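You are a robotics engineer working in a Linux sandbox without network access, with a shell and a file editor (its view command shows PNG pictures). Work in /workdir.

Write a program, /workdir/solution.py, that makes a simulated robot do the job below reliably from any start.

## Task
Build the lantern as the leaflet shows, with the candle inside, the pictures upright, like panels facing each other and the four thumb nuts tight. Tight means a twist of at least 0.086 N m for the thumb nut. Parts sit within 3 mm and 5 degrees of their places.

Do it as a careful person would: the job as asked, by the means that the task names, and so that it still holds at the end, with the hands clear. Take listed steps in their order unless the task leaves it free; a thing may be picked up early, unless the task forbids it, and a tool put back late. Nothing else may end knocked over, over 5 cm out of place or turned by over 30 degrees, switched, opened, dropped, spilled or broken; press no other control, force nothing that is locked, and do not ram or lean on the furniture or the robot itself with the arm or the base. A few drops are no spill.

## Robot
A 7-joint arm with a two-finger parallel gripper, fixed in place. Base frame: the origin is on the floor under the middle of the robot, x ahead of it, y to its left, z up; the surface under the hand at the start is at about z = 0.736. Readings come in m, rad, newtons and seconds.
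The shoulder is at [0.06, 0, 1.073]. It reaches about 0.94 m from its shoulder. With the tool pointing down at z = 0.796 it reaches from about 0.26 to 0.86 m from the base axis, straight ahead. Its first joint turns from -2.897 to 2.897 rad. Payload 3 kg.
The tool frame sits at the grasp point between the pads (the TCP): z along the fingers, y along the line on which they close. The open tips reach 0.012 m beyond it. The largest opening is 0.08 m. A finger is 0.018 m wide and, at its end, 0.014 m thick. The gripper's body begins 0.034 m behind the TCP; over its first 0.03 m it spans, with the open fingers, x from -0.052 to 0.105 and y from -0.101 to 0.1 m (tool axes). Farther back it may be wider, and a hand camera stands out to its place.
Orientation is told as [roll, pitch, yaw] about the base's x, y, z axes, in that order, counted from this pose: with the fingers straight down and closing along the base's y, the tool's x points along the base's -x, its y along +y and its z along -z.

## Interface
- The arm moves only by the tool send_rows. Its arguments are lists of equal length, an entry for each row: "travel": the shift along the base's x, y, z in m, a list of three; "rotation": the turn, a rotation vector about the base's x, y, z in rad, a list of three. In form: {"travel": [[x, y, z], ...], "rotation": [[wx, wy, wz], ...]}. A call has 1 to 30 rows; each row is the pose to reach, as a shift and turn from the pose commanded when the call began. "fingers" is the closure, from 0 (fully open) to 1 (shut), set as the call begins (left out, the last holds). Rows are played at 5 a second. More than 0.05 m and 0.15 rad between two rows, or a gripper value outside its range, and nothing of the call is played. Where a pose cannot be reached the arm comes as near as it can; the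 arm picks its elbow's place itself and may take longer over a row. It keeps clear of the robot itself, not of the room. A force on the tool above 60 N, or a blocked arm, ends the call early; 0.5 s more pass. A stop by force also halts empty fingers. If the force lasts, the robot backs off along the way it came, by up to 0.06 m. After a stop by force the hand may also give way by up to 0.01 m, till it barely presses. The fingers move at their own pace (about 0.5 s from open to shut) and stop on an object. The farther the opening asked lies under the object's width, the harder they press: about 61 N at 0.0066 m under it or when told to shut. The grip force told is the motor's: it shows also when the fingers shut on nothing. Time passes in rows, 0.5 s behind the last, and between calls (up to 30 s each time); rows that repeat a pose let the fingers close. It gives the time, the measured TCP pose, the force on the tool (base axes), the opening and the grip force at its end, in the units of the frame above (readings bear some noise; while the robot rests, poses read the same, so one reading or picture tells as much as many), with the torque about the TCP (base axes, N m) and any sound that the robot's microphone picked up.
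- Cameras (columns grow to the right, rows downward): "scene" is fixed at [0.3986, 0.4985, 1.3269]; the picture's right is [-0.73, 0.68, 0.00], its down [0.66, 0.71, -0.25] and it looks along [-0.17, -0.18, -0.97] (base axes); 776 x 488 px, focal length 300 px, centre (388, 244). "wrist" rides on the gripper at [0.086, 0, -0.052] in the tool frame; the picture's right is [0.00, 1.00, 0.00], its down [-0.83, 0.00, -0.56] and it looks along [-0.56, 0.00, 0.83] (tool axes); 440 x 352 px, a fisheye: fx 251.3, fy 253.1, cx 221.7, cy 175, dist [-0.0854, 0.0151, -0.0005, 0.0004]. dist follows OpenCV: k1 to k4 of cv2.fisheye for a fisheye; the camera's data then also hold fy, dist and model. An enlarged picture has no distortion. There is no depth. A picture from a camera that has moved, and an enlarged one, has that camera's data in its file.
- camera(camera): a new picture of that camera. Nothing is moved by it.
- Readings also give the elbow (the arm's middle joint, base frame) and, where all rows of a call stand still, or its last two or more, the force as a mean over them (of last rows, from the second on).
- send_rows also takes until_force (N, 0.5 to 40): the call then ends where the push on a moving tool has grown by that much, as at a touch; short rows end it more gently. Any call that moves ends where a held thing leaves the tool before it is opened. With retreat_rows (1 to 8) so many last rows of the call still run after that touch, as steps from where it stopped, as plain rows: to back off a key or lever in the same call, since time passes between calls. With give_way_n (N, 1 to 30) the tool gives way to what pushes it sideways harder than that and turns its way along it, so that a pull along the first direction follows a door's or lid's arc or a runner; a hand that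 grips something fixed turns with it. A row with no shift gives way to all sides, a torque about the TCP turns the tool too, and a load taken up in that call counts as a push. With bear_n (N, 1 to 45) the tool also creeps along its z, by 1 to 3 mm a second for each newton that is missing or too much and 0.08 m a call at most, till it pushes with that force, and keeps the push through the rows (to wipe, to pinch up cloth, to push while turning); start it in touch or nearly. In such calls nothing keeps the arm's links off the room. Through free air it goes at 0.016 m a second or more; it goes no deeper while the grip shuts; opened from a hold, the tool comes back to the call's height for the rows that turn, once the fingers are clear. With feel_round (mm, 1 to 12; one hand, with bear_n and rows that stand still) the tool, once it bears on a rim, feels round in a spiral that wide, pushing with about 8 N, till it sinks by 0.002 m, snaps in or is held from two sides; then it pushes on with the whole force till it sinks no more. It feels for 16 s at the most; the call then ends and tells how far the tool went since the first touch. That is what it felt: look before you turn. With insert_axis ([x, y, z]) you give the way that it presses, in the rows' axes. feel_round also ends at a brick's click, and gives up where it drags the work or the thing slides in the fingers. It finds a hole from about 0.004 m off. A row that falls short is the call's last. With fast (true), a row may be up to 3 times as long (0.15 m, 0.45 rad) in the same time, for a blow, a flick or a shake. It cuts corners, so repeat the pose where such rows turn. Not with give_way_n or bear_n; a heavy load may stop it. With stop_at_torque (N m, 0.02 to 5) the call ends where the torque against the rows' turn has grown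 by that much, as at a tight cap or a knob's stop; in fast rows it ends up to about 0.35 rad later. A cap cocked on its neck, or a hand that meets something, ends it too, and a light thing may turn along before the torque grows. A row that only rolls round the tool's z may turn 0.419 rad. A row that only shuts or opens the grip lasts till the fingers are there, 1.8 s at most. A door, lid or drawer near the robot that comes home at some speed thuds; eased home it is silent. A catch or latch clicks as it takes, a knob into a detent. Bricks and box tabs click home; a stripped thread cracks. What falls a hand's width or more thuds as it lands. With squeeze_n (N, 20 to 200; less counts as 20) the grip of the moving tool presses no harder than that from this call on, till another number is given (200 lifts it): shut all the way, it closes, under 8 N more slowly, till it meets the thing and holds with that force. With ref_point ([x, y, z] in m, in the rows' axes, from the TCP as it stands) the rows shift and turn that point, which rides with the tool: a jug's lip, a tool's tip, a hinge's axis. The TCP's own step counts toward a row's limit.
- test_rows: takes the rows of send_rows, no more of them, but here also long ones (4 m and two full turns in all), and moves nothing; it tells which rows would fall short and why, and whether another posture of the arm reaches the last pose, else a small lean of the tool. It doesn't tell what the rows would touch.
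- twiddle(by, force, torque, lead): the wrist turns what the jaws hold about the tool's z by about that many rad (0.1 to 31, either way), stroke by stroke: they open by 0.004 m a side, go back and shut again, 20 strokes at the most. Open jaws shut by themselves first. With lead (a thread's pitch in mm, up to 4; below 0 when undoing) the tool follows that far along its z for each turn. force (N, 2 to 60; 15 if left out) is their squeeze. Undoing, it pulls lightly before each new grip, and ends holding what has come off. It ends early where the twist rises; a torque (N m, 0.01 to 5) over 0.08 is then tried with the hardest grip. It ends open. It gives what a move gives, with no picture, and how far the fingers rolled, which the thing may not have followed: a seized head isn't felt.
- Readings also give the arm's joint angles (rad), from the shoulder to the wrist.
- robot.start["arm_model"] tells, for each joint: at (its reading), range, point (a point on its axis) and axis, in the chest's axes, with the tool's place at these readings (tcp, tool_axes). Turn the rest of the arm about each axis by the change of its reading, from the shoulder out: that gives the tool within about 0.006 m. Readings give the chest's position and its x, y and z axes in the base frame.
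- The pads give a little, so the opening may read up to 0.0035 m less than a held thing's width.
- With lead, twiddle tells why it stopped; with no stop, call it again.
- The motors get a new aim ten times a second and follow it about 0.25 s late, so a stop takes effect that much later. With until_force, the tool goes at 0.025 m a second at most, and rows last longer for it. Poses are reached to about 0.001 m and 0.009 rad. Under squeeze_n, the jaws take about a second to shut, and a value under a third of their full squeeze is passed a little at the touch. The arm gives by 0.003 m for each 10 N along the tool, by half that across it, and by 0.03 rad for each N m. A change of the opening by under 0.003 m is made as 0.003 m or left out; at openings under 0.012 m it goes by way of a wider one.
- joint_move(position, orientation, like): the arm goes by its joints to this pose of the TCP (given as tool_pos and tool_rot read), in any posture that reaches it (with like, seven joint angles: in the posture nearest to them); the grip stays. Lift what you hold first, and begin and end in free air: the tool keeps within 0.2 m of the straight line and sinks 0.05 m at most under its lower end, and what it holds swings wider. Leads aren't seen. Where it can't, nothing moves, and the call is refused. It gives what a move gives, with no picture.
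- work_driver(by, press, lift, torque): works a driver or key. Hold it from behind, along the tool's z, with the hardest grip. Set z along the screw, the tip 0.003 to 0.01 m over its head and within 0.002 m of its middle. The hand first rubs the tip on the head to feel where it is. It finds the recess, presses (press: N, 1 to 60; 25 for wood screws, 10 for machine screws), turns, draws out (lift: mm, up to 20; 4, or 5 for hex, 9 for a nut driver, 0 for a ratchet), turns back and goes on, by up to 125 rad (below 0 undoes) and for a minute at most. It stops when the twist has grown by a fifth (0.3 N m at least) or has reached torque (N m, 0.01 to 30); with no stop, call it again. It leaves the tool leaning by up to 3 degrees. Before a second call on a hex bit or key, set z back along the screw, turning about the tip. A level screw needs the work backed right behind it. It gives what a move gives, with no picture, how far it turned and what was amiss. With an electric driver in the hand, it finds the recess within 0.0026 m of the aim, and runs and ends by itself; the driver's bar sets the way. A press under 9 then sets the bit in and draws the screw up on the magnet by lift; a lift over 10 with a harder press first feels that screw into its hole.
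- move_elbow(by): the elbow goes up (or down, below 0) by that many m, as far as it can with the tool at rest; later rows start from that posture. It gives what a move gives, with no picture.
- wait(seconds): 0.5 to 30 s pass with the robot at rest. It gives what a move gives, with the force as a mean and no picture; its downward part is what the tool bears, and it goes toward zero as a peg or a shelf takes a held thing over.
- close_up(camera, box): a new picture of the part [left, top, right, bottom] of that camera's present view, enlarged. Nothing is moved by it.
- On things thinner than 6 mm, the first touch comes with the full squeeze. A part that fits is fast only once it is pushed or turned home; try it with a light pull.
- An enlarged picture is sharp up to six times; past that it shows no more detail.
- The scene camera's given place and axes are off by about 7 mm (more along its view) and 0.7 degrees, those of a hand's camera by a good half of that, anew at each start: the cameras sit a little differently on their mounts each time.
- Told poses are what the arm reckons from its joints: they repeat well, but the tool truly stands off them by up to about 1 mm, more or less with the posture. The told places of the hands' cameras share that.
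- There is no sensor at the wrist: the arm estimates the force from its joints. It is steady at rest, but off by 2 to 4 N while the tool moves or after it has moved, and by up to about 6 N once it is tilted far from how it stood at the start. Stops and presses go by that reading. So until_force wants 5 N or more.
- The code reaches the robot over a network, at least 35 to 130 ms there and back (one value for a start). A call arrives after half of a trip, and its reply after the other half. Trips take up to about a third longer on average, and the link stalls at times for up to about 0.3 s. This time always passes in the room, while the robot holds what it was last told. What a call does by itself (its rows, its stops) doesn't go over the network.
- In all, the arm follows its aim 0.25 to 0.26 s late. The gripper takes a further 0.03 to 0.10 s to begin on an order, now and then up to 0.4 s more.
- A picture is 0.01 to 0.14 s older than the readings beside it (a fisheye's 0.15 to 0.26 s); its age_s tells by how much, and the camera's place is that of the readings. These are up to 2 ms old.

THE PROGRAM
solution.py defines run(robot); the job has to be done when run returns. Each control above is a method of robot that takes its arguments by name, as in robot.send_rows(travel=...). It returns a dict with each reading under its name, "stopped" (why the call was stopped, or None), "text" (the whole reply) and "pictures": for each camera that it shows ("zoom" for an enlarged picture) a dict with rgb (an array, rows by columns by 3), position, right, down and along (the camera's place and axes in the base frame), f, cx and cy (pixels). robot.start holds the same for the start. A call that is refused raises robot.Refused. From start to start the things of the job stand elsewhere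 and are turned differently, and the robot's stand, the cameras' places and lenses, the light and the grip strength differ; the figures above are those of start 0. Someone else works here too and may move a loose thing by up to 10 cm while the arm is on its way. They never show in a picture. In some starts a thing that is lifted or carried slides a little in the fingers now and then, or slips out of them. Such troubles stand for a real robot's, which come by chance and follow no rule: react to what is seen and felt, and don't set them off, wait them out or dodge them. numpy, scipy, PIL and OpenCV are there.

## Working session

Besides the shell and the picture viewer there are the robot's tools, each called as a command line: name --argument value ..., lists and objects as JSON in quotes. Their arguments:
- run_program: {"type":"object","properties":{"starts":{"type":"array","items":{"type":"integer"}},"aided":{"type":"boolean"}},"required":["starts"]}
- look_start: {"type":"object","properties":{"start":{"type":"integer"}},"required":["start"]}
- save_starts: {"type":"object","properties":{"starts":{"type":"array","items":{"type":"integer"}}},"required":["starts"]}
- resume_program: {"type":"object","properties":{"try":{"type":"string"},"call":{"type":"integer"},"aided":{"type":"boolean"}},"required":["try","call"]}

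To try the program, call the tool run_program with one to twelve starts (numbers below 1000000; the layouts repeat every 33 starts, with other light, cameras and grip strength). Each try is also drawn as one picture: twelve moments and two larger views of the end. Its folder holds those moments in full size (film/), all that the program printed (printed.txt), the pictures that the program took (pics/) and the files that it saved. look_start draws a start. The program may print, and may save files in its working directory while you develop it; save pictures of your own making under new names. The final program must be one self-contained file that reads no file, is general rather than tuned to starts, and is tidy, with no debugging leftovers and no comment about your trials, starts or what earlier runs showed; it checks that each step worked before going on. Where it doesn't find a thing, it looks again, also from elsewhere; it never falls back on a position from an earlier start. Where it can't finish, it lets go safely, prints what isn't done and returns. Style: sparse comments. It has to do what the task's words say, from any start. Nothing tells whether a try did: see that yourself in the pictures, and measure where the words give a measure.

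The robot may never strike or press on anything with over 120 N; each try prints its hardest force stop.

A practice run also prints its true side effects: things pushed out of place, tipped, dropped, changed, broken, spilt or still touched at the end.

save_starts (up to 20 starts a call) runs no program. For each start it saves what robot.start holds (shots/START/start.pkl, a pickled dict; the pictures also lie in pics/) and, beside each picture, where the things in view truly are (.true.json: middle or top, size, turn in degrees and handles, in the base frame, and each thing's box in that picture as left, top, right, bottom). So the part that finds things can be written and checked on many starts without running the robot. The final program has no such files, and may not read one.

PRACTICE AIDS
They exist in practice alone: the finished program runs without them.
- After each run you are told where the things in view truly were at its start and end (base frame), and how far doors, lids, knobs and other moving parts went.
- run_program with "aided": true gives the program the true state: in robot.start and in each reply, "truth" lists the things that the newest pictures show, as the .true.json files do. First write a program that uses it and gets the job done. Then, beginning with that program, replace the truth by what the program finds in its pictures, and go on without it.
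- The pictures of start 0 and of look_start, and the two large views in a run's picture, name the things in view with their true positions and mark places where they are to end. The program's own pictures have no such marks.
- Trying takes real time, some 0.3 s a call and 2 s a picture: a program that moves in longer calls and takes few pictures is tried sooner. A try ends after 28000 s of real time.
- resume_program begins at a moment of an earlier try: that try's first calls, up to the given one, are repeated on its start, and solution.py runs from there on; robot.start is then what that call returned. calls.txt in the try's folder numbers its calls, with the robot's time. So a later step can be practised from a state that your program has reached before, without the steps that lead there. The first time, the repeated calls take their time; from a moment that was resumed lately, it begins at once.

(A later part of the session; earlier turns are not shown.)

```bash
cd /workdir && cat src/10_geom.py src/20_arm.py
```

```text
import contextlib
import copy
import itertools
from functools import cache, cached_property

import cv2
import numpy as np
from scipy import ndimage
from scipy.optimize import least_squares
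from scipy.spatial import ConvexHull, cKDTree
from scipy.spatial.transform import Rotation

UP = np.array([0.0, 0.0, 1.0])
QUARTER = np.pi / 2


class Trouble(Exception):
    """A step did not work out."""


# ---------------------------------------------------------------- geometry

def unit(v):
    v = np.asarray(v, float)
    return v / (np.linalg.norm(v, axis=-1, keepdims=True) + 1e-12)


def norm(v):
    return np.sqrt(np.square(v).sum(-1))


def wrap(angle, period=2 * np.pi):
    return (angle + period / 2) % period - period / 2


def turn(vector):
    return cv2.Rodrigues(np.asarray(vector, float))[0]


def turn_of(matrix):
    return Rotation.from_matrix(matrix).as_rotvec()


def heading(angle):
    return np.array([np.cos(angle), np.sin(angle), 0.0])


def bearing(v):
    return np.arctan2(v[1], v[0])


def swing(a, b):
    """The shortest turn that takes direction a to direction b, as a rotation vector."""
    axis = np.cross(a, b)
    return unit(axis) * np.arctan2(norm(axis), np.dot(a, b))


def grid(*axes):
    return np.stack(np.meshgrid(*axes, indexing="ij"), -1).reshape(-1, len(axes)).astype(float)


class Pose:
    def __init__(self, p=(0, 0, 0), R=None):
        self.p = np.array(p, float)
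        self.R = np.eye(3) if R is None else np.array(R, float)

    def __matmul__(self, other):
        R = self.R @ other.R
        return Pose(self.out(other.p), 1.5 * R - 0.5 * R @ R.T @ R)  # keeps long products orthonormal

    def out(self, points):
        return np.asarray(points, float) @ self.R.T + self.p

    def into(self, points):
        return (np.asarray(points, float) - self.p) @ self.R

    def inv(self):
        return Pose(-self.p @ self.R, self.R.T)

    def shifted(self, d):
        return Pose(self.p + d, self.R)

    def raised(self, dz):
        return self.shifted(UP * dz)

    def at_height(self, z):
        return self.raised(z - self.p[2])

    def turned(self, vector, about=None):
        about = self.p if about is None else about
        R = turn(vector)
        return Pose(about + R @ (self.p - about), R @ self.R)

    @property
    def axis(self):
        return self.R[:, 2]

    @property
    def yaw(self):
        return bearing(self.R[:, 0])

    @property
    def tilt(self):
        return np.arccos(np.clip(self.R[2, 2], -1, 1))


def upright(p, yaw=0.0):
    return Pose(p, turn(UP * yaw))


# ---------------------------------------------------------------- arm and hand camera

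SHOULDER = np.array([0.06, 0.0, 1.073])
TOOL_DOWN = np.diag([-1.0, 1.0, -1.0])
UPPER_ARM, FOREARM = 0.3266, 0.3928
ROLL_MIDDLE, ROLL_HALF = 0.785, 2.86
MOUNT = Pose([0.0862, 0, -0.0525], turn([0, -0.5969, 0]) @ turn(UP * QUARTER))


def tool_pose(p, yaw, lean=(0, 0, 0)):
    """The hand camera looks along yaw; lean is a rotation vector that tips the tool."""
    return Pose(p, turn(lean) @ turn(UP * yaw) @ TOOL_DOWN)


def yaw_and_lean(tool):
    """Inverse of tool_pose, with the yaw on the branch that the last joint can reach."""
    lean = swing(-UP, tool.axis)
    yaw = bearing(-(turn(-lean) @ tool.R)[:, 0])
    middle = bearing(tool.p - SHOULDER) + ROLL_MIDDLE
    return middle + wrap(yaw - middle), lean


def posture(tool):
    """With the elbow up: the wrist's frame, the elbow, the last joint's angle from mid range and the forearm's twist."""
    flange = tool.out([0, 0, -0.207])
    side = unit(flange - SHOULDER + 0.01 * UP)
    for _ in range(4):
        side = unit(side - (side @ tool.axis) * tool.axis)
        wrist, roll = flange - 0.088 * side, np.arctan2(-side @ tool.R[:, 1], -side @ tool.R[:, 0])
        span = wrist - SHOULDER
        ahead, length = heading(bearing(span)), np.clip(norm(span), 0.1, UPPER_ARM + FOREARM - 1e-4)
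        dip = np.arccos((FOREARM ** 2 + length ** 2 - UPPER_ARM ** 2) / (2 * FOREARM * length))
        slope = np.arctan2(span[2], span @ ahead) - dip
        forearm = np.cos(slope - 0.212) * ahead + np.sin(slope - 0.212) * UP
        over = unit(UP - forearm[2] * forearm + 0.05 * ahead)
        straight = forearm @ tool.axis > 0.96
        side = over if straight else forearm
    elbow = wrist - FOREARM * (np.cos(slope) * ahead + np.sin(slope) * UP)
    twist = 0 if straight else np.arctan2(abs(ahead[0] * tool.axis[1] - ahead[1] * tool.axis[0]), -over @ tool.axis)
    hinge = unit(np.cross(flange - wrist, tool.axis))
    return Pose(wrist, np.c_[forearm, hinge, np.cross(forearm, hinge)]), elbow, wrap(roll - ROLL_MIDDLE), twist


def effort(tool):
    """Grows from zero as the arm nears its limits, and is infinite beyond them."""
    wrist, _, roll, twist = posture(tool)
    stretch, roll_limit = norm(wrist.p - SHOULDER), ROLL_HALF - 0.12 if tool.axis[2] < -0.94 else 1.8
    if not 0.24 < stretch < 0.712 or abs(roll) > roll_limit or twist > 1.8 or norm((tool.p - SHOULDER)[:2]) < 0.29:
        return np.inf
    return 10 * max(0, stretch - 0.675, 0.35 - stretch) + max(0, abs(roll) - roll_limit + 0.45) + max(0, twist - 1.5)


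def within_reach(tool):
    for _ in range(3):
        excess = norm(posture(tool)[0].p - SHOULDER) - 0.716
        if excess > 0:
            tool = tool.shifted(-excess * heading(bearing(tool.p - SHOULDER)))
    return tool


def between(start, goal, step):
    """Poses that lead from start to goal, gently at both ends."""
    (yaw0, lean0), (yaw1, lean1) = yaw_and_lean(start), yaw_and_lean(goal)
    angle = np.hypot(yaw1 - yaw0, norm(lean1 - lean0))
    count = int(1.4 * max(norm(goal.p - start.p) / step, angle / 0.12)) + 1
    times = np.arange(1, count + 1) / count
    return [within_reach(tool_pose(start.p + t * (goal.p - start.p), yaw0 + t * (yaw1 - yaw0), lean0 + t * (lean1 - lean0)))
            for t in times - 0.08 * np.sin(2 * np.pi * times)]


class View:
    """A pinhole picture with the pose of its camera."""

    def __init__(self, picture, correction=Pose()):
        self.rgb = np.ascontiguousarray(picture["rgb"], np.uint8)
        self.f = picture["f"]
        self.centre = np.array([picture["cx"], picture["cy"]]) - 0.5
        axes = np.array([picture["right"], picture["down"], picture["along"]]).T
        self.told = Pose(picture["position"], Rotation.from_matrix(axes).as_matrix())
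        self.eye = self.told @ correction
        self.tool = self.told @ MOUNT.inv()
        self.opening = 0.08

    def project(self, points):
        c = self.eye.into(points)
        return c[..., :2] / np.maximum(c[..., 2:], 1e-3) * self.f + self.centre

    def rays(self, pixels):
        flat = (np.asarray(pixels, float) - self.centre) / self.f
        return unit(np.concatenate([flat, np.ones_like(flat[..., :1])], -1)) @ self.eye.R.T

    def on_level(self, pixels, z):
        rays = self.rays(pixels)
        return self.eye.p + rays * (z - self.eye.p[2]) / np.minimum(rays[..., 2:], -1e-3)

    def covers(self, pixels, margin=1):
        return np.all((pixels >= margin) & (pixels <= np.array(self.rgb.shape[1::-1]) - 1 - margin), -1)

    def colours(self, points):
        column, row = np.moveaxis(np.clip(np.rint(self.project(points)), 0, len(self.rgb) - 1).astype(int), -1, 0)
        return self.smooth[row, column]

    def in_hand(self):
        """The same picture, placed in the tool's frame."""
        view = copy.copy(self)
        view.eye, view.tool = self.tool.inv() @ self.eye, Pose()
        return view

    @cached_property
    def smooth(self):
        return cv2.GaussianBlur(self.rgb.astype(np.float32), (0, 0), 0.9)

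    @cached_property
    def edges(self):
        """Edge points to a fraction of a pixel, and the angles of their normals."""
        image = np.sqrt(self.smooth + 60)
        gx, gy = cv2.Scharr(image, -1, 1, 0) / 32, cv2.Scharr(image, -1, 0, 1) / 32
        xx, xy, yy = (gx * gx).sum(2), (gx * gy).sum(2), (gy * gy).sum(2)
        strength = np.sqrt((xx + yy + np.hypot(xx - yy, 2 * xy)) / 2)
        at = np.argwhere(strength > max(0.04, 3.3 * np.percentile(strength, 25))).T
        peak, angle = strength[tuple(at)], np.arctan2(2 * xy, xx - yy)[tuple(at)] / 2
        step = np.array([np.sin(angle), np.cos(angle)])
        ahead, behind = (ndimage.map_coordinates(strength, at + s * step, order=1, cval=99) for s in (1, -1))
        keep = (peak > ahead) & (peak >= behind)
        ridges = np.zeros(strength.shape, np.uint8)
        ridges[tuple(at[:, keep])] = 1
        chain = cv2.connectedComponents(ridges)[1][tuple(at)]
        keep &= np.bincount(chain, peak)[chain] > 0.7
        shift = (ahead - behind)[keep] / (2 * (2 * peak - ahead - behind)[keep])
        return (at[:, keep] + shift * step[:, keep]).T[:, ::-1], angle[keep]

    @cached_property
    def edge_maps(self):
        """For eight directions, each pixel's distance to the nearest such edge point and its number."""
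        pixels, angle = self.edges
        column, row = np.rint(pixels).astype(int).T
        distance, number = [], []
        for direction in np.arange(8) * np.pi / 8:
            chosen = np.flatnonzero(np.abs(wrap(angle - direction, np.pi)) < 0.4)
            owner = np.full(self.rgb.shape[:2], -1, np.int32)
            owner[row[chosen], column[chosen]] = chosen
            far, label = cv2.distanceTransformWithLabels(np.uint8(owner < 0), cv2.DIST_L2, 5, labelType=cv2.DIST_LABEL_PIXEL)
            distance.append(np.minimum(far, 999).astype(np.float16))
            number.append(np.r_[0, owner[owner >= 0]].astype(np.uint16)[label])
        return np.array(distance), np.array(number)


class Arm:
    def __init__(self, robot):
        self.robot, self.failures = robot, (Trouble, robot.Refused)
        self.lens = robot.start["pictures"]["wrist"]
        self.correction = Pose()
        self.note(robot.start)
        self.aim = self.tool

    def note(self, reply):
        self.reply = reply
        self.tool = Pose(reply["tool_pos"], Rotation.from_euler("xyz", reply["tool_rot"]).as_matrix() @ TOOL_DOWN)
        self.opening = reply["grip_width"]

    def rows(self, poses):
        return dict(travel=[(q.p - self.aim.p).tolist() for q in poses],
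                    rotation=[turn_of(q.R @ self.aim.R.T).tolist() for q in poses])

    def play(self, poses, **options):
        """Tells whether the arm met something on the way."""
        for i in range(0, len(poses), 30):
            batch = poses[i:i + 30]
            self.note(self.robot.send_rows(**self.rows(batch), **options))
            if self.reply["stopped"] or "leant" in self.reply["text"]:
                self.aim = self.tool
                return True
            self.aim = batch[-1]
        return False

    def move(self, *goals, step=0.04, rest=0, **options):
        poses = [pose for a, b in zip((self.aim,) + goals, goals) for pose in between(a, b, step)]
        return self.play(poses + poses[-1:] * rest, **options)

    def glide(self, *goals, step=0.04, rest=4):
        """Moves through free air and comes to rest."""
        stopped = self.move(*goals, step=step, rest=rest)
        if not stopped and (norm(self.tool.p - self.aim.p) > 0.0025 or norm(turn_of(self.tool.R @ self.aim.R.T)) > 0.025):
            self.aim = self.locate()
            stopped = self.move(goals[-1], rest=4)
        if stopped:
            raise Trouble("the arm was stopped on its way")

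    def align(self, goal, point=(0, 0, 0), tolerance=0.0008):
        """Tries aims near the goal and keeps the one that puts this point of the tool best."""
        tried = []
        self.glide(goal, step=0.02)
        twist = turn_of(goal.R @ self.locate().R.T)
        if norm(twist) > 0.0075:
            self.glide(self.aim.turned(0.8 * twist), rest=8)
            self.locate()
        for gain in (1, 0.6, 0.6, 0.6, None):
            miss = self.tool.out(point) - goal.out(point)
            tried.append((norm(miss * [1, 1, 0.2]), self.aim))
            if tried[-1][0] < tolerance:
                return
            self.glide(self.aim.shifted(-gain * miss) if gain else min(tried, key=lambda t: t[0])[1])
            self.locate()

    def lower(self, z, force=9):
        """Goes straight down to about that height and tells how far it was held back."""
        drop = round(self.tool.p[2] - z, 3)
        start, z = self.aim, self.tool.p[2] - drop
        touched = self.move(start.raised(-drop), step=0.02, rest=3, until_force=force)
        short = self.locate().p[2] - z
        if touched or short > 0.0009:
            self.move(start.raised(round(short, 3) - drop), rest=2)
            self.locate()
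        return short

    def wiggle(self, radius):
        """Rubs the held part round in a spiral while it presses lightly."""
        start = self.aim
        spiral = [start.shifted(radius * t ** 0.5 * heading(5 * np.pi * t) - 0.0013 * UP) for t in np.linspace(0, 1, 21)]
        self.play(spiral + spiral[:1] * 3)
        self.locate()

    def twiddle(self, by, force, torque, lead):
        """Turns what is between the jaws and tells whether that torque was reached."""
        self.note(self.robot.twiddle(by=float(by), force=force, torque=torque, lead=float(np.sign(by)) * lead * 1000))
        self.aim = self.locate()
        return "torque asked" in (self.reply["stopped"] or "")

    def raise_elbow(self):
        if norm(self.reply["elbow"] - posture(self.tool)[1]) > 0.1:
            with contextlib.suppress(self.robot.Refused):
                self.note(self.robot.move_elbow(by=0.2))

    def open_to(self, width):
        self.move(self.aim, rest=2, fingers=max(0, 1 - width / 0.08))

    def shut(self, squeeze):
        self.move(self.aim, rest=5, fingers=1, squeeze_n=squeeze)

    def lens_pixel(self, flat):
        radius = norm(flat) + 1e-9
        angle = np.arctan(radius)
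        bent = angle * (1 + sum(k * angle ** (2 * i + 2) for i, k in enumerate(self.lens["dist"])))
        return flat * bent / radius * [self.lens["f"], self.lens["fy"]] + [self.lens["cx"], self.lens["cy"]]

    def shoot(self, box):
        reply = self.robot.close_up(camera="wrist", box=[int(b) for b in box])
        view = View(reply["pictures"]["zoom"], self.correction)
        view.opening = self.opening
        self.tool = view.tool
        return view

    def locate(self):
        """A picture tells the tool's pose more finely than the readings do."""
        return self.shoot([180, 120, 260, 200]).tool

    def look(self, points, margin=0.01):
        """An enlarged picture of the hand camera that shows these points."""
        c = (self.tool @ MOUNT @ self.correction).into(np.atleast_2d(points))
        depth = np.maximum(c[:, 2:], 0.03)
        low, high = ((c[:, :2] - margin) / depth).min(0), ((c[:, :2] + margin) / depth).max(0)
        middle, half = (low + high) / 2, np.maximum((high - low) / 2, 0.14)
        k = np.array([self.lens_pixel(middle + half * s) for s in grid([-1, 1], [-1, 1])])
        left, top = np.clip([k[:2, 0].max(), k[::2, 1].max()], 0, [400, 312])
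        right, bottom = np.clip([k[2:, 0].min(), k[1::2, 1].min()], [left + 30, top + 30], [440, 352])
        return self.shoot(np.round([left, top, right, bottom]))
```

```bash
cd /workdir && cat src/40_room.py src/45_scene.py
```

```text
# ---------------------------------------------------------------- obstacles

CLUTTER_HEIGHT, LEAFLET_HEIGHT = 0.06, 0.275
MARGINS = np.array([0.002, 0.004, 0.008, 0.014, 0.022, 0.034])


def top_view(chart, views, z, known):
    """The median colour of each cell where no known thing hides it."""
    points, stack = chart.points(z), []
    for view in views:
        picture = view.smooth.copy()
        finger = FINGER.corners + [0, view.opening / 2, 0]
        solids = [view.tool.out(finger), view.tool.out(finger * [1, -1, 1])]
        for corners in solids + [pose.out(corners) for shape, pose in known for corners, _ in shape.solids]:
            outline = cv2.convexHull(np.int32(np.clip(view.project(corners), -2000, 2000)))
            cv2.fillConvexPoly(picture, outline, [np.nan] * 3)
            cv2.polylines(picture, [outline], True, [np.nan] * 3, 9)
        stack.append(cv2.remap(picture, np.float32(chart.layer(view.project(points))), None, cv2.INTER_NEAREST,
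                               borderValue=[np.nan] * 3))
    stack = np.sort(stack, 0)
    return np.take_along_axis(stack, np.isfinite(stack).sum(0)[None] // 2, 0)[0]


def large_parts(mask, area):
    _, label, stats, _ = cv2.connectedComponentsWithStats(np.uint8(mask), connectivity=4)
    return (stats[label, cv2.CC_STAT_AREA] * CELL ** 2 > area) & (label > 0)


def morph(mask, operation, radius):
    return cv2.morphologyEx(np.uint8(mask), operation, disc(radius)) > 0


def table_and_clutter(chart, views, z, known):
    """Each cell's distance from the table's edge, and a mask of the things that are not part of the kit."""
    colour = np.log(top_view(chart, views, z, known) + 8)
    tone = np.dstack([colour[..., 0] - colour[..., 1], colour[..., 2] - colour[..., 1], colour.mean(2) / 3])
    slope = norm(np.dstack(np.gradient(cv2.GaussianBlur(tone, (3, 3), 0.7), axis=(0, 1))))
    under = morph(sum(chart.patch(pose.out(shape.corners)) for shape, pose in known), cv2.MORPH_DILATE, 0.012)
    plain = large_parts(morph((slope < 0.022) | under, cv2.MORPH_OPEN, 0.004), 0.006)
    wood = np.nanmedian(tone[plain & morph(under, cv2.MORPH_DILATE, 0.03)], 0)
    wooden = large_parts(morph((norm((tone - wood)[..., :2]) < 0.1) | under, cv2.MORPH_OPEN, 0.004), 0.02) & ~under
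    hull = cv2.approxPolyDP(cv2.convexHull(np.float32(chart.points(z)[wooden.ravel(), :2])), 0.003, True)[:, 0]
    sides = [(a, (b - a) @ [[0, 1], [-1, 0]]) for a, b in zip(hull, np.roll(hull, -1, 0))]
    start, inward = max(sides, key=lambda side: norm(side[1]) * (side[0] @ side[1] > 0))
    inland = chart.layer((chart.points(z)[:, :2] - start) @ unit(inward))
    return inland, morph(morph((inland > 0.02) & ~plain, cv2.MORPH_OPEN, 0.008), cv2.MORPH_CLOSE, 0.014)


def leaflet_heights(chart, points, rack):
    """The leaflet is the sloping plane through most of the points behind the rack."""
    local = rack.into(points)
    points, best = points[(local[:, 2] > 0.01) & (norm(local[:, :2]) > 0.1) & (local[:, 1] > 0)], []
    for a, b, c in points[np.random.default_rng(0).integers(max(len(points), 1), size=(300 * (len(points) > 0), 3))]:
        normal = unit(np.cross(b - a, c - a))
        if 0.1 < abs(normal[2]) < 0.8:
            best = max(best, points[np.abs((points - a) @ normal) < 0.002], key=len)
    if len(best) < 40:
        raise Trouble("the leaflet was not found")
    slope = np.linalg.lstsq(best * [1, 1, 0] + UP, best[:, 2] - rack.p[2], rcond=None)[0]
    return np.float32(chart.layer(np.clip(chart.points(1) @ slope + 0.004, 0, LEAFLET_HEIGHT)))


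def box_points(low, high, spacing):
    points = grid(*[np.linspace(a, b, int((b - a) / spacing) + 2) for a, b in zip(low, high)])
    return points[np.any(np.isclose(points, low) | np.isclose(points, high), 1)]


FINGER_POINTS = np.vstack([box_points([-0.009, 0, -0.004], [0.009, 0.014, 0.012], 0.005),
                           box_points([-0.0105, 0.004, -0.014], [0.0105, 0.021, -0.004], 0.006),
                           box_points([-0.0105, 0.008, -0.034], [0.0105, 0.027, -0.014], 0.007)])
HAND_POINTS = np.vstack([box_points([-0.021, -0.102, -0.055], [0.021, 0.102, -0.034], 0.008),
                         box_points([-0.032, -0.104, -0.125], [0.032, 0.104, -0.055], 0.009),
                         box_points([0.071, -0.014, -0.093], [0.106, 0.014, -0.055], 0.008),
                         box_points([0.032, -0.006, -0.093], [0.071, 0.006, -0.06], 0.008),
                         box_points([-0.052, -0.017, -0.088], [-0.032, 0.017, -0.053], 0.008),
                         box_points([-0.03, -0.09, -0.17], [0.03, 0.09, -0.125], 0.015),
                         *[circle(0.045, z, 30) for z in np.arange(-0.115, -0.18, -0.012)],
                         *[circle(0.06, z, 20) for z in np.arange(-0.18, -0.3, -0.02)]])
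FOREARM_POINTS = np.vstack([*[circle(0.062 if y < 0.08 else 0.052, y)[:, [0, 2, 1]] for y in np.linspace(-0.06, 0.148, 15)],
                            *[circle(0.06, x)[:, ::-1] for x in np.arange(-0.05, -0.33, -0.015)],
                            *[circle(0.048, x)[:, ::-1] + [0, 0.1 + 0.3 * x, 0] for x in np.arange(-0.03, -0.24, -0.015)]])


def robot_points(tool, opening):
    finger = FINGER_POINTS + [0, opening / 2, 0]
    return np.vstack([posture(tool)[0].out(FOREARM_POINTS), tool.out(np.vstack([HAND_POINTS, finger, finger * [1, -1, 1]]))])


class Room:
    """A height map of the table with all that stands on it, grown by each of the margins."""

    def __init__(self, chart, z, fixed, things):
        self.chart, self.z, self.heights = chart, z, fixed.copy()
        for corners in [pose.out(corners) for shape, pose in things for corners, _ in shape.solids]:
            self.heights = np.maximum(self.heights, chart.patch(corners) * np.float32(corners[:, 2].max() - z))
        tops = np.where(self.heights > 0, self.heights, np.float32(-1))
        self.layers = np.array([cv2.dilate(tops, disc(m)) + np.float32(z + 0.7 * m) for m in MARGINS])

    @property
    def gaps(self):
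        return cv2.distanceTransform(np.uint8(self.heights == 0), cv2.DIST_L2, 5) * CELL

    def clearance(self, tool, opening, load=np.zeros((0, 3))):
        points = np.vstack([robot_points(tool, opening), tool.out(load)])
        low = points[points[:, 2] < self.z + LEAFLET_HEIGHT + 0.02]
        clear = np.all(self.chart.read(self.layers, low) < low[:, 2], 1)
        return min(MARGINS[clear].max(initial=0), points[:len(FOREARM_POINTS) + len(HAND_POINTS), 2].min() - self.z)


# ---------------------------------------------------------------- what stands where

SURE, LIKELY, STILL_THERE = 0.55, 0.46, 0.38


class Thing:
    def __init__(self, name, shape, pose, host=None):
        self.name, self.shape, self.pose, self.host = name, shape, pose, host

    @property
    def standing(self):
        return self.pose.tilt < 0.3

    @property
    def middle(self):
        return self.pose.out(self.shape.middle)

    @property
    def corners(self):
        return self.pose.out(self.shape.corners)


def on_its_side(shape):
    return Pose([0, shape.middle[2], shape.corners[:, 1].max()], turn([QUARTER, 0, 0]))


RESTS = {FULL_RACK: [(Pose(), 2 * np.pi)], RACK: [(Pose(), 2 * np.pi)], BASE: [(Pose(), QUARTER)], ROOF: [(Pose(), QUARTER)],
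         CANDLE: [(Pose(), 0.01), (on_its_side(CANDLE), 2 * np.pi)], NUT: [(on_its_side(NUT), 2 * np.pi), (Pose(), 0.01)],
         POST: [(on_its_side(POST), np.pi), (Pose(), QUARTER)], PANEL: [(on_its_side(PANEL), np.pi)]}


def sliding(shape, pose, distance, dz=0.0):
    """The freedoms of a thing that rests on a level surface."""
    standing = pose.tilt < 0.3
    hinges = pose.R.T[:{POST: 2, PANEL: 1}.get(shape, 0) * standing]
    spin = min(0.3, distance / norm((pose.out(shape.corners) - pose.out(shape.middle))[:, :2]).max())
    return np.vstack([freedoms(distance, distance, dz, rz=0 if standing and shape in (NUT, CANDLE) else spin), turning(hinges, 0.03)])


def red_spots(view, z):
    """Areas and places of the bright red patches in a picture."""
    red, green, blue = np.moveaxis(view.smooth + 3, -1, 0)
    mask = cv2.morphologyEx(np.uint8((red > 2.3 * np.maximum(green, blue)) & (red > 40)), cv2.MORPH_CLOSE, np.ones((15, 15)))
    _, _, stats, middles = cv2.connectedComponentsWithStats(mask)
    spots = view.on_level(middles[1:], z)
    areas = stats[1:, cv2.CC_STAT_AREA] * (view.eye.into(spots)[:, 2] / view.f) ** 2
    return [(area, spot) for area, spot in zip(areas, spots) if area > 0.0005 and norm(spot - SHOULDER) < 1]


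def colour_at(points, views, others=()):
    colours = [view.colours(points[in_sight(view, points, others)]) for view in views]
    return np.median(np.vstack(colours + [np.ones(3)]), 0)


def looks_brassy(place, views):
    red, green, blue = colour_at(place + circle(0.004, 0, 8), views)
    return green > 1.45 * blue and 0.5 < green / red < 1.15


def camera_over(place, yaw, pitch):
    tool = tool_pose([0, 0, 0], yaw, heading(yaw + QUARTER) * pitch)
    tool = tool.shifted(place - tool.out(MOUNT.p))
    outward, distance = heading(bearing(tool.p - SHOULDER)), norm((tool.p - SHOULDER)[:2])
    return within_reach(tool.shifted(outward * (0.02 + max(0, 0.38 - distance)))).shifted(-0.02 * outward)


def turnable(yaw, place):
    middle = bearing(place - SHOULDER) + ROLL_MIDDLE
    return middle + np.clip(wrap(yaw - middle), -2.5, 2.5)


class Scene:
    VIEWPOINTS = [(-0.21, -0.16, 0.1), (-0.19, 0.13, 0.1), (0.05, 0.2, 0.1), (0.22, 0.11, 0.1), (0.19, -0.16, 0.1), (0, -0.06, 0.3)]
    TILES = [(45, 25, 235, 215), (208, 25, 398, 215), (125, 140, 319, 325)]

    def __init__(self, arm):
        self.arm, self.z, self.things, self.site = arm, 0.736, [], None
        rack, views = self.find_rack()
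        self.middle, self.facing = rack.out([0.11, -0.1, 0]), rack.yaw
        self.chart = Chart(self.middle, 0.48)
        self.views = views = views + self.survey(self.middle)
        arm.open_to(0.016)
        arm.glide(arm.aim)
        arm.correction, points = calibrate(views, arm.look(arm.tool.out([0.009, 0, 0.002]), 0.028))
        for view in views:
            view.eye = view.told @ arm.correction
        for _ in range(2):
            guesses = hunt(FULL_RACK, Pose(), 2 * np.pi, views, self.chart, self.z, 3)
            rack = best_of(fit(FULL_RACK, g, views, sliding(RACK, g, 0.006, 0.012), step=0.002, tries=2) for g in guesses)[0]
            self.z = rack.p[2]
        self.rack = self.add("rack", RACK, rack)
        self.posts = [self.add("post", POST, rack @ place, self.rack) for place in RACK_POSTS]
        self.panels = [self.add("panel", PANEL, rack @ place, self.rack) for place in RACK_PANELS]
        for part in self.posts + self.panels:
            part.pose = self.match(part, part.pose, 0.003)[0]
        face = grid([-0.03, 0.03], [0], [0.09, 0.1, 0.11])
        self.panels.sort(key=lambda p: np.divide(*colour_at(p.pose.out(face), views, self.shapes(p))[1::-1]))
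        self.base, self.roof, self.candle = self.add("base", BASE), self.add("roof", ROOF), self.add("candle", CANDLE)
        self.nuts = [self.add("nut", NUT) for _ in RODS]
        for group in [self.base], [self.roof], [self.candle], self.nuts:
            self.find(group, self.middle)
            self.z = self.base.pose.p[2]
        self.inland, clutter = table_and_clutter(self.chart, views, self.z + 0.006, self.shapes())
        self.fixed = leaflet_heights(self.chart, points, rack)
        self.fixed[large_parts(clutter & (self.fixed == 0), 0.0015)] = CLUTTER_HEIGHT

    def add(self, name, shape, pose=None, host=None):
        self.things.append(Thing(name, shape, pose, host))
        return self.things[-1]

    def move(self, thing, pose):
        for other in self.things:
            if other.host is thing:
                other.pose = pose @ thing.pose.inv() @ other.pose
        thing.pose = pose

    def shapes(self, *without):
        return [(thing.shape, thing.pose) for thing in self.things if thing.pose and thing not in without]

    def room(self, *without):
        carried = [thing for thing in self.things if thing.host and thing.host in without]
        return Room(self.chart, self.z, self.fixed, self.shapes(*without, *carried))

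    def later_room(self, thing):
        """The room as it will be when this thing's turn comes."""
        site = self.site or self.base.pose
        shapes = self.shapes(thing, self.base) + [(BASE, site)]
        if thing.shape is NUT:
            shapes = [(other.shape, other.pose) for other in self.nuts + [self.rack] if other is not thing]
            shapes += [(ROOF, site.raised(POST_TOP))] + [(NUT, site @ Pose(rod + UP * ROOF_TOP)) for rod in RODS]
        return Room(self.chart, self.z, self.fixed, shapes)

    def free_spots(self, thing):
        """Open places on the table, each with a cost."""
        steps, radius = np.arange(-0.3, 0.31, 0.01), norm(thing.shape.corners[:, :2]).max() + 0.02
        places = grid(self.middle[0] + steps, self.middle[1] + steps, [self.z])
        gap = self.chart.read(np.minimum(self.room(thing).gaps, self.later_room(thing).gaps), places)
        inland = self.chart.read(self.inland, places)
        cost = 0.02 / np.clip(gap, 0.01, 0.07) + 0.04 / np.clip(inland, 0.01, 0.12) + norm(places - thing.middle)
        cost += 8 * np.maximum(0, norm((places - SHOULDER)[:, :2]) - 0.74)
        cost += 4 * np.maximum(0, 0.2 - norm(places - (self.site or self.base.pose).p))
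        cost[np.minimum(gap, inland) < radius] = 99
        spots, least = [], cost.min()
        while len(spots) < 70 and cost.min() < 99:
            spots.append((places[cost.argmin()], cost.min() - least))
            cost[norm(places - spots[-1][0]) < 0.021] = 99
        return spots

    def stands(self, thing):
        """Places where a thing can be stood; a lying nut needs the height of the fitted roof for that."""
        roof = self.roof
        if thing.shape is NUT and not thing.standing:
            return [(place, 0) for place in roof.pose.out(circle(0.053, ROOF_PLATE, 4)) if roof.host]
        corners = roof.pose.out(SQUARE * 0.044 + UP * ROOF_PLATE)
        return self.free_spots(thing) + [(place, 0.5) for place in corners if thing.shape is CANDLE]

    def find_rack(self):
        """Looks along the table for the red panels, then checks that they stand in the rack."""
        arm, spots = self.arm, []
        ahead = bearing(arm.tool.p - SHOULDER)
        arm.glide(arm.aim.at_height(self.z + 0.35))
        for sweep in ([0, 0.7, -0.7], [-1.4, -0.35, 0.35, 1.4]):
            for yaw in np.clip(ahead + np.array(sweep), -1.9, 1.9):
                place = SHOULDER + 0.44 * heading(yaw) + 0.02 * UP
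                halfway = arm.aim.turned(UP * (yaw - bearing(arm.aim.p - SHOULDER)) / 2, SHOULDER)
                arm.glide(halfway, tool_pose(place, yaw, -0.2 * heading(yaw + QUARTER)))
                spots += red_spots(arm.shoot([70, 40, 374, 250]), self.z + 0.08)
            for _, spot in sorted(spots, key=lambda s: -s[0])[:4]:
                views = []
                for yaw in bearing(spot - SHOULDER) + np.array([-0.7, 0.7]):
                    arm.glide(camera_over(spot + 0.36 * UP - 0.17 * heading(yaw), yaw, 0.3))
                    views.append(arm.look(spot, 0.22))
                fits = [fit(FULL_RACK, guess, [view], freedoms(0.008, 0.008, 0.015, rz=0.05), step=0.003, tries=2)
                        for view in views for guess in hunt(FULL_RACK, Pose(), 2 * np.pi, [view], Chart(spot, 0.28), self.z, 12)]
                pose, share = best_of(fits)
                if share > 0.55:
                    return pose, views
        raise Trouble("the rack was not found")

    def survey(self, middle):
        views, around = [], upright(middle, self.facing).at_height(self.z)
        self.arm.glide(self.arm.aim.at_height(self.z + 0.36))
        for x, y, pitch in self.VIEWPOINTS:
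            place = around.out([x, y, 0.43])
            self.arm.glide(camera_over(place, turnable(bearing(middle - place), place), pitch))
            views += [self.arm.shoot(tile) for tile in self.TILES]
            self.arm.raise_elbow()
        return views

    def match(self, thing, guess, distance, tries=2):
        """Fits a thing to the last survey, with all that it carries."""
        others = [(t.shape, guess @ thing.pose.inv() @ t.pose if t.host is thing else t.pose)
                  for t in self.things if t.pose and t is not thing]
        free = sliding(thing.shape, guess, distance, 0.003 * (thing.shape is BASE))
        return fit(thing.shape, guess, self.views, free, others, thing.shape.middle, step=0.0018, tries=tries)

    def sightings(self, thing, resting, period, z):
        """Fitted poses of things like this one in the last survey."""
        shape, found = thing.shape, []
        for guess in hunt(shape, resting, period, self.views, self.chart, z, 300 if shape is NUT else 6):
            middle, turns = guess.out(shape.middle), [0]
            if self.taken(middle, thing) or any(share > 0.5 and norm(p.out(shape.middle) - middle) < 0.014 for p, share in found):
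                continue
            if shape is NUT:
                middle, turns = guess.out(UP * NUT_RADIUS), np.arange(0, period, 0.63)
                if not looks_brassy(middle, self.views) or self.match(thing, guess, 0.004, 1)[1] < 0.33:
                    continue
            elif shape in (BASE, RACK) and thing.pose:
                turns = [np.rint(wrap(thing.pose.yaw - guess.yaw) / QUARTER) * QUARTER]
            found.append(best_of(self.match(thing, guess.turned(UP * yaw, middle), 0.005, 1 + (len(turns) == 1)) for yaw in turns))
        return found

    def taken(self, point, thing):
        others = [t for t in self.things if t.pose and t is not thing and t.host is not thing]
        return any(t.shape.holds(t.pose.into(point), 0.001) for t in others)

    def find(self, things, near):
        """Locates like things, with new surveys from other places if need be."""
        missing, roof = list(things), self.roof.pose
        levels = [self.z] + [self.z + BOARD, self.z + PLATE] * (things[0].shape in (NUT, CANDLE, POST))
        levels += [roof.p[2] + ROOF_PLATE] if roof and self.roof.host else []
        for place in [None, near + 0.05 * heading(self.facing), *(self.middle + circle(0.14, 0, 3))]:
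            if place is not None:
                self.views = self.survey(place)
            found = [self.match(thing, thing.pose, 0.006) for thing in missing if thing.pose]
            for z, (resting, period) in itertools.product(levels, RESTS[things[0].shape]):
                found += self.sightings(missing[0], resting, period, z)
                if sum(share > SURE for _, share in found) >= len(missing):
                    break
            for pose, share in sorted(found, key=lambda f: -f[1]):
                if missing and share > LIKELY and not self.taken(pose.out(things[0].shape.middle), missing[0]):
                    missing[0].host = None
                    self.move(missing.pop(0), pose)
            if not missing:
                return
        raise Trouble(f"a {missing[0].name} was not found")

    def look_again(self):
        self.views = self.survey(self.middle)
        for thing in self.things:
            if thing.host is not self.base:
                pose, share = self.match(thing, thing.pose, 0.006)
                if share > LIKELY:
                    self.move(thing, pose)
                else:
                    self.find([thing], thing.middle)
```

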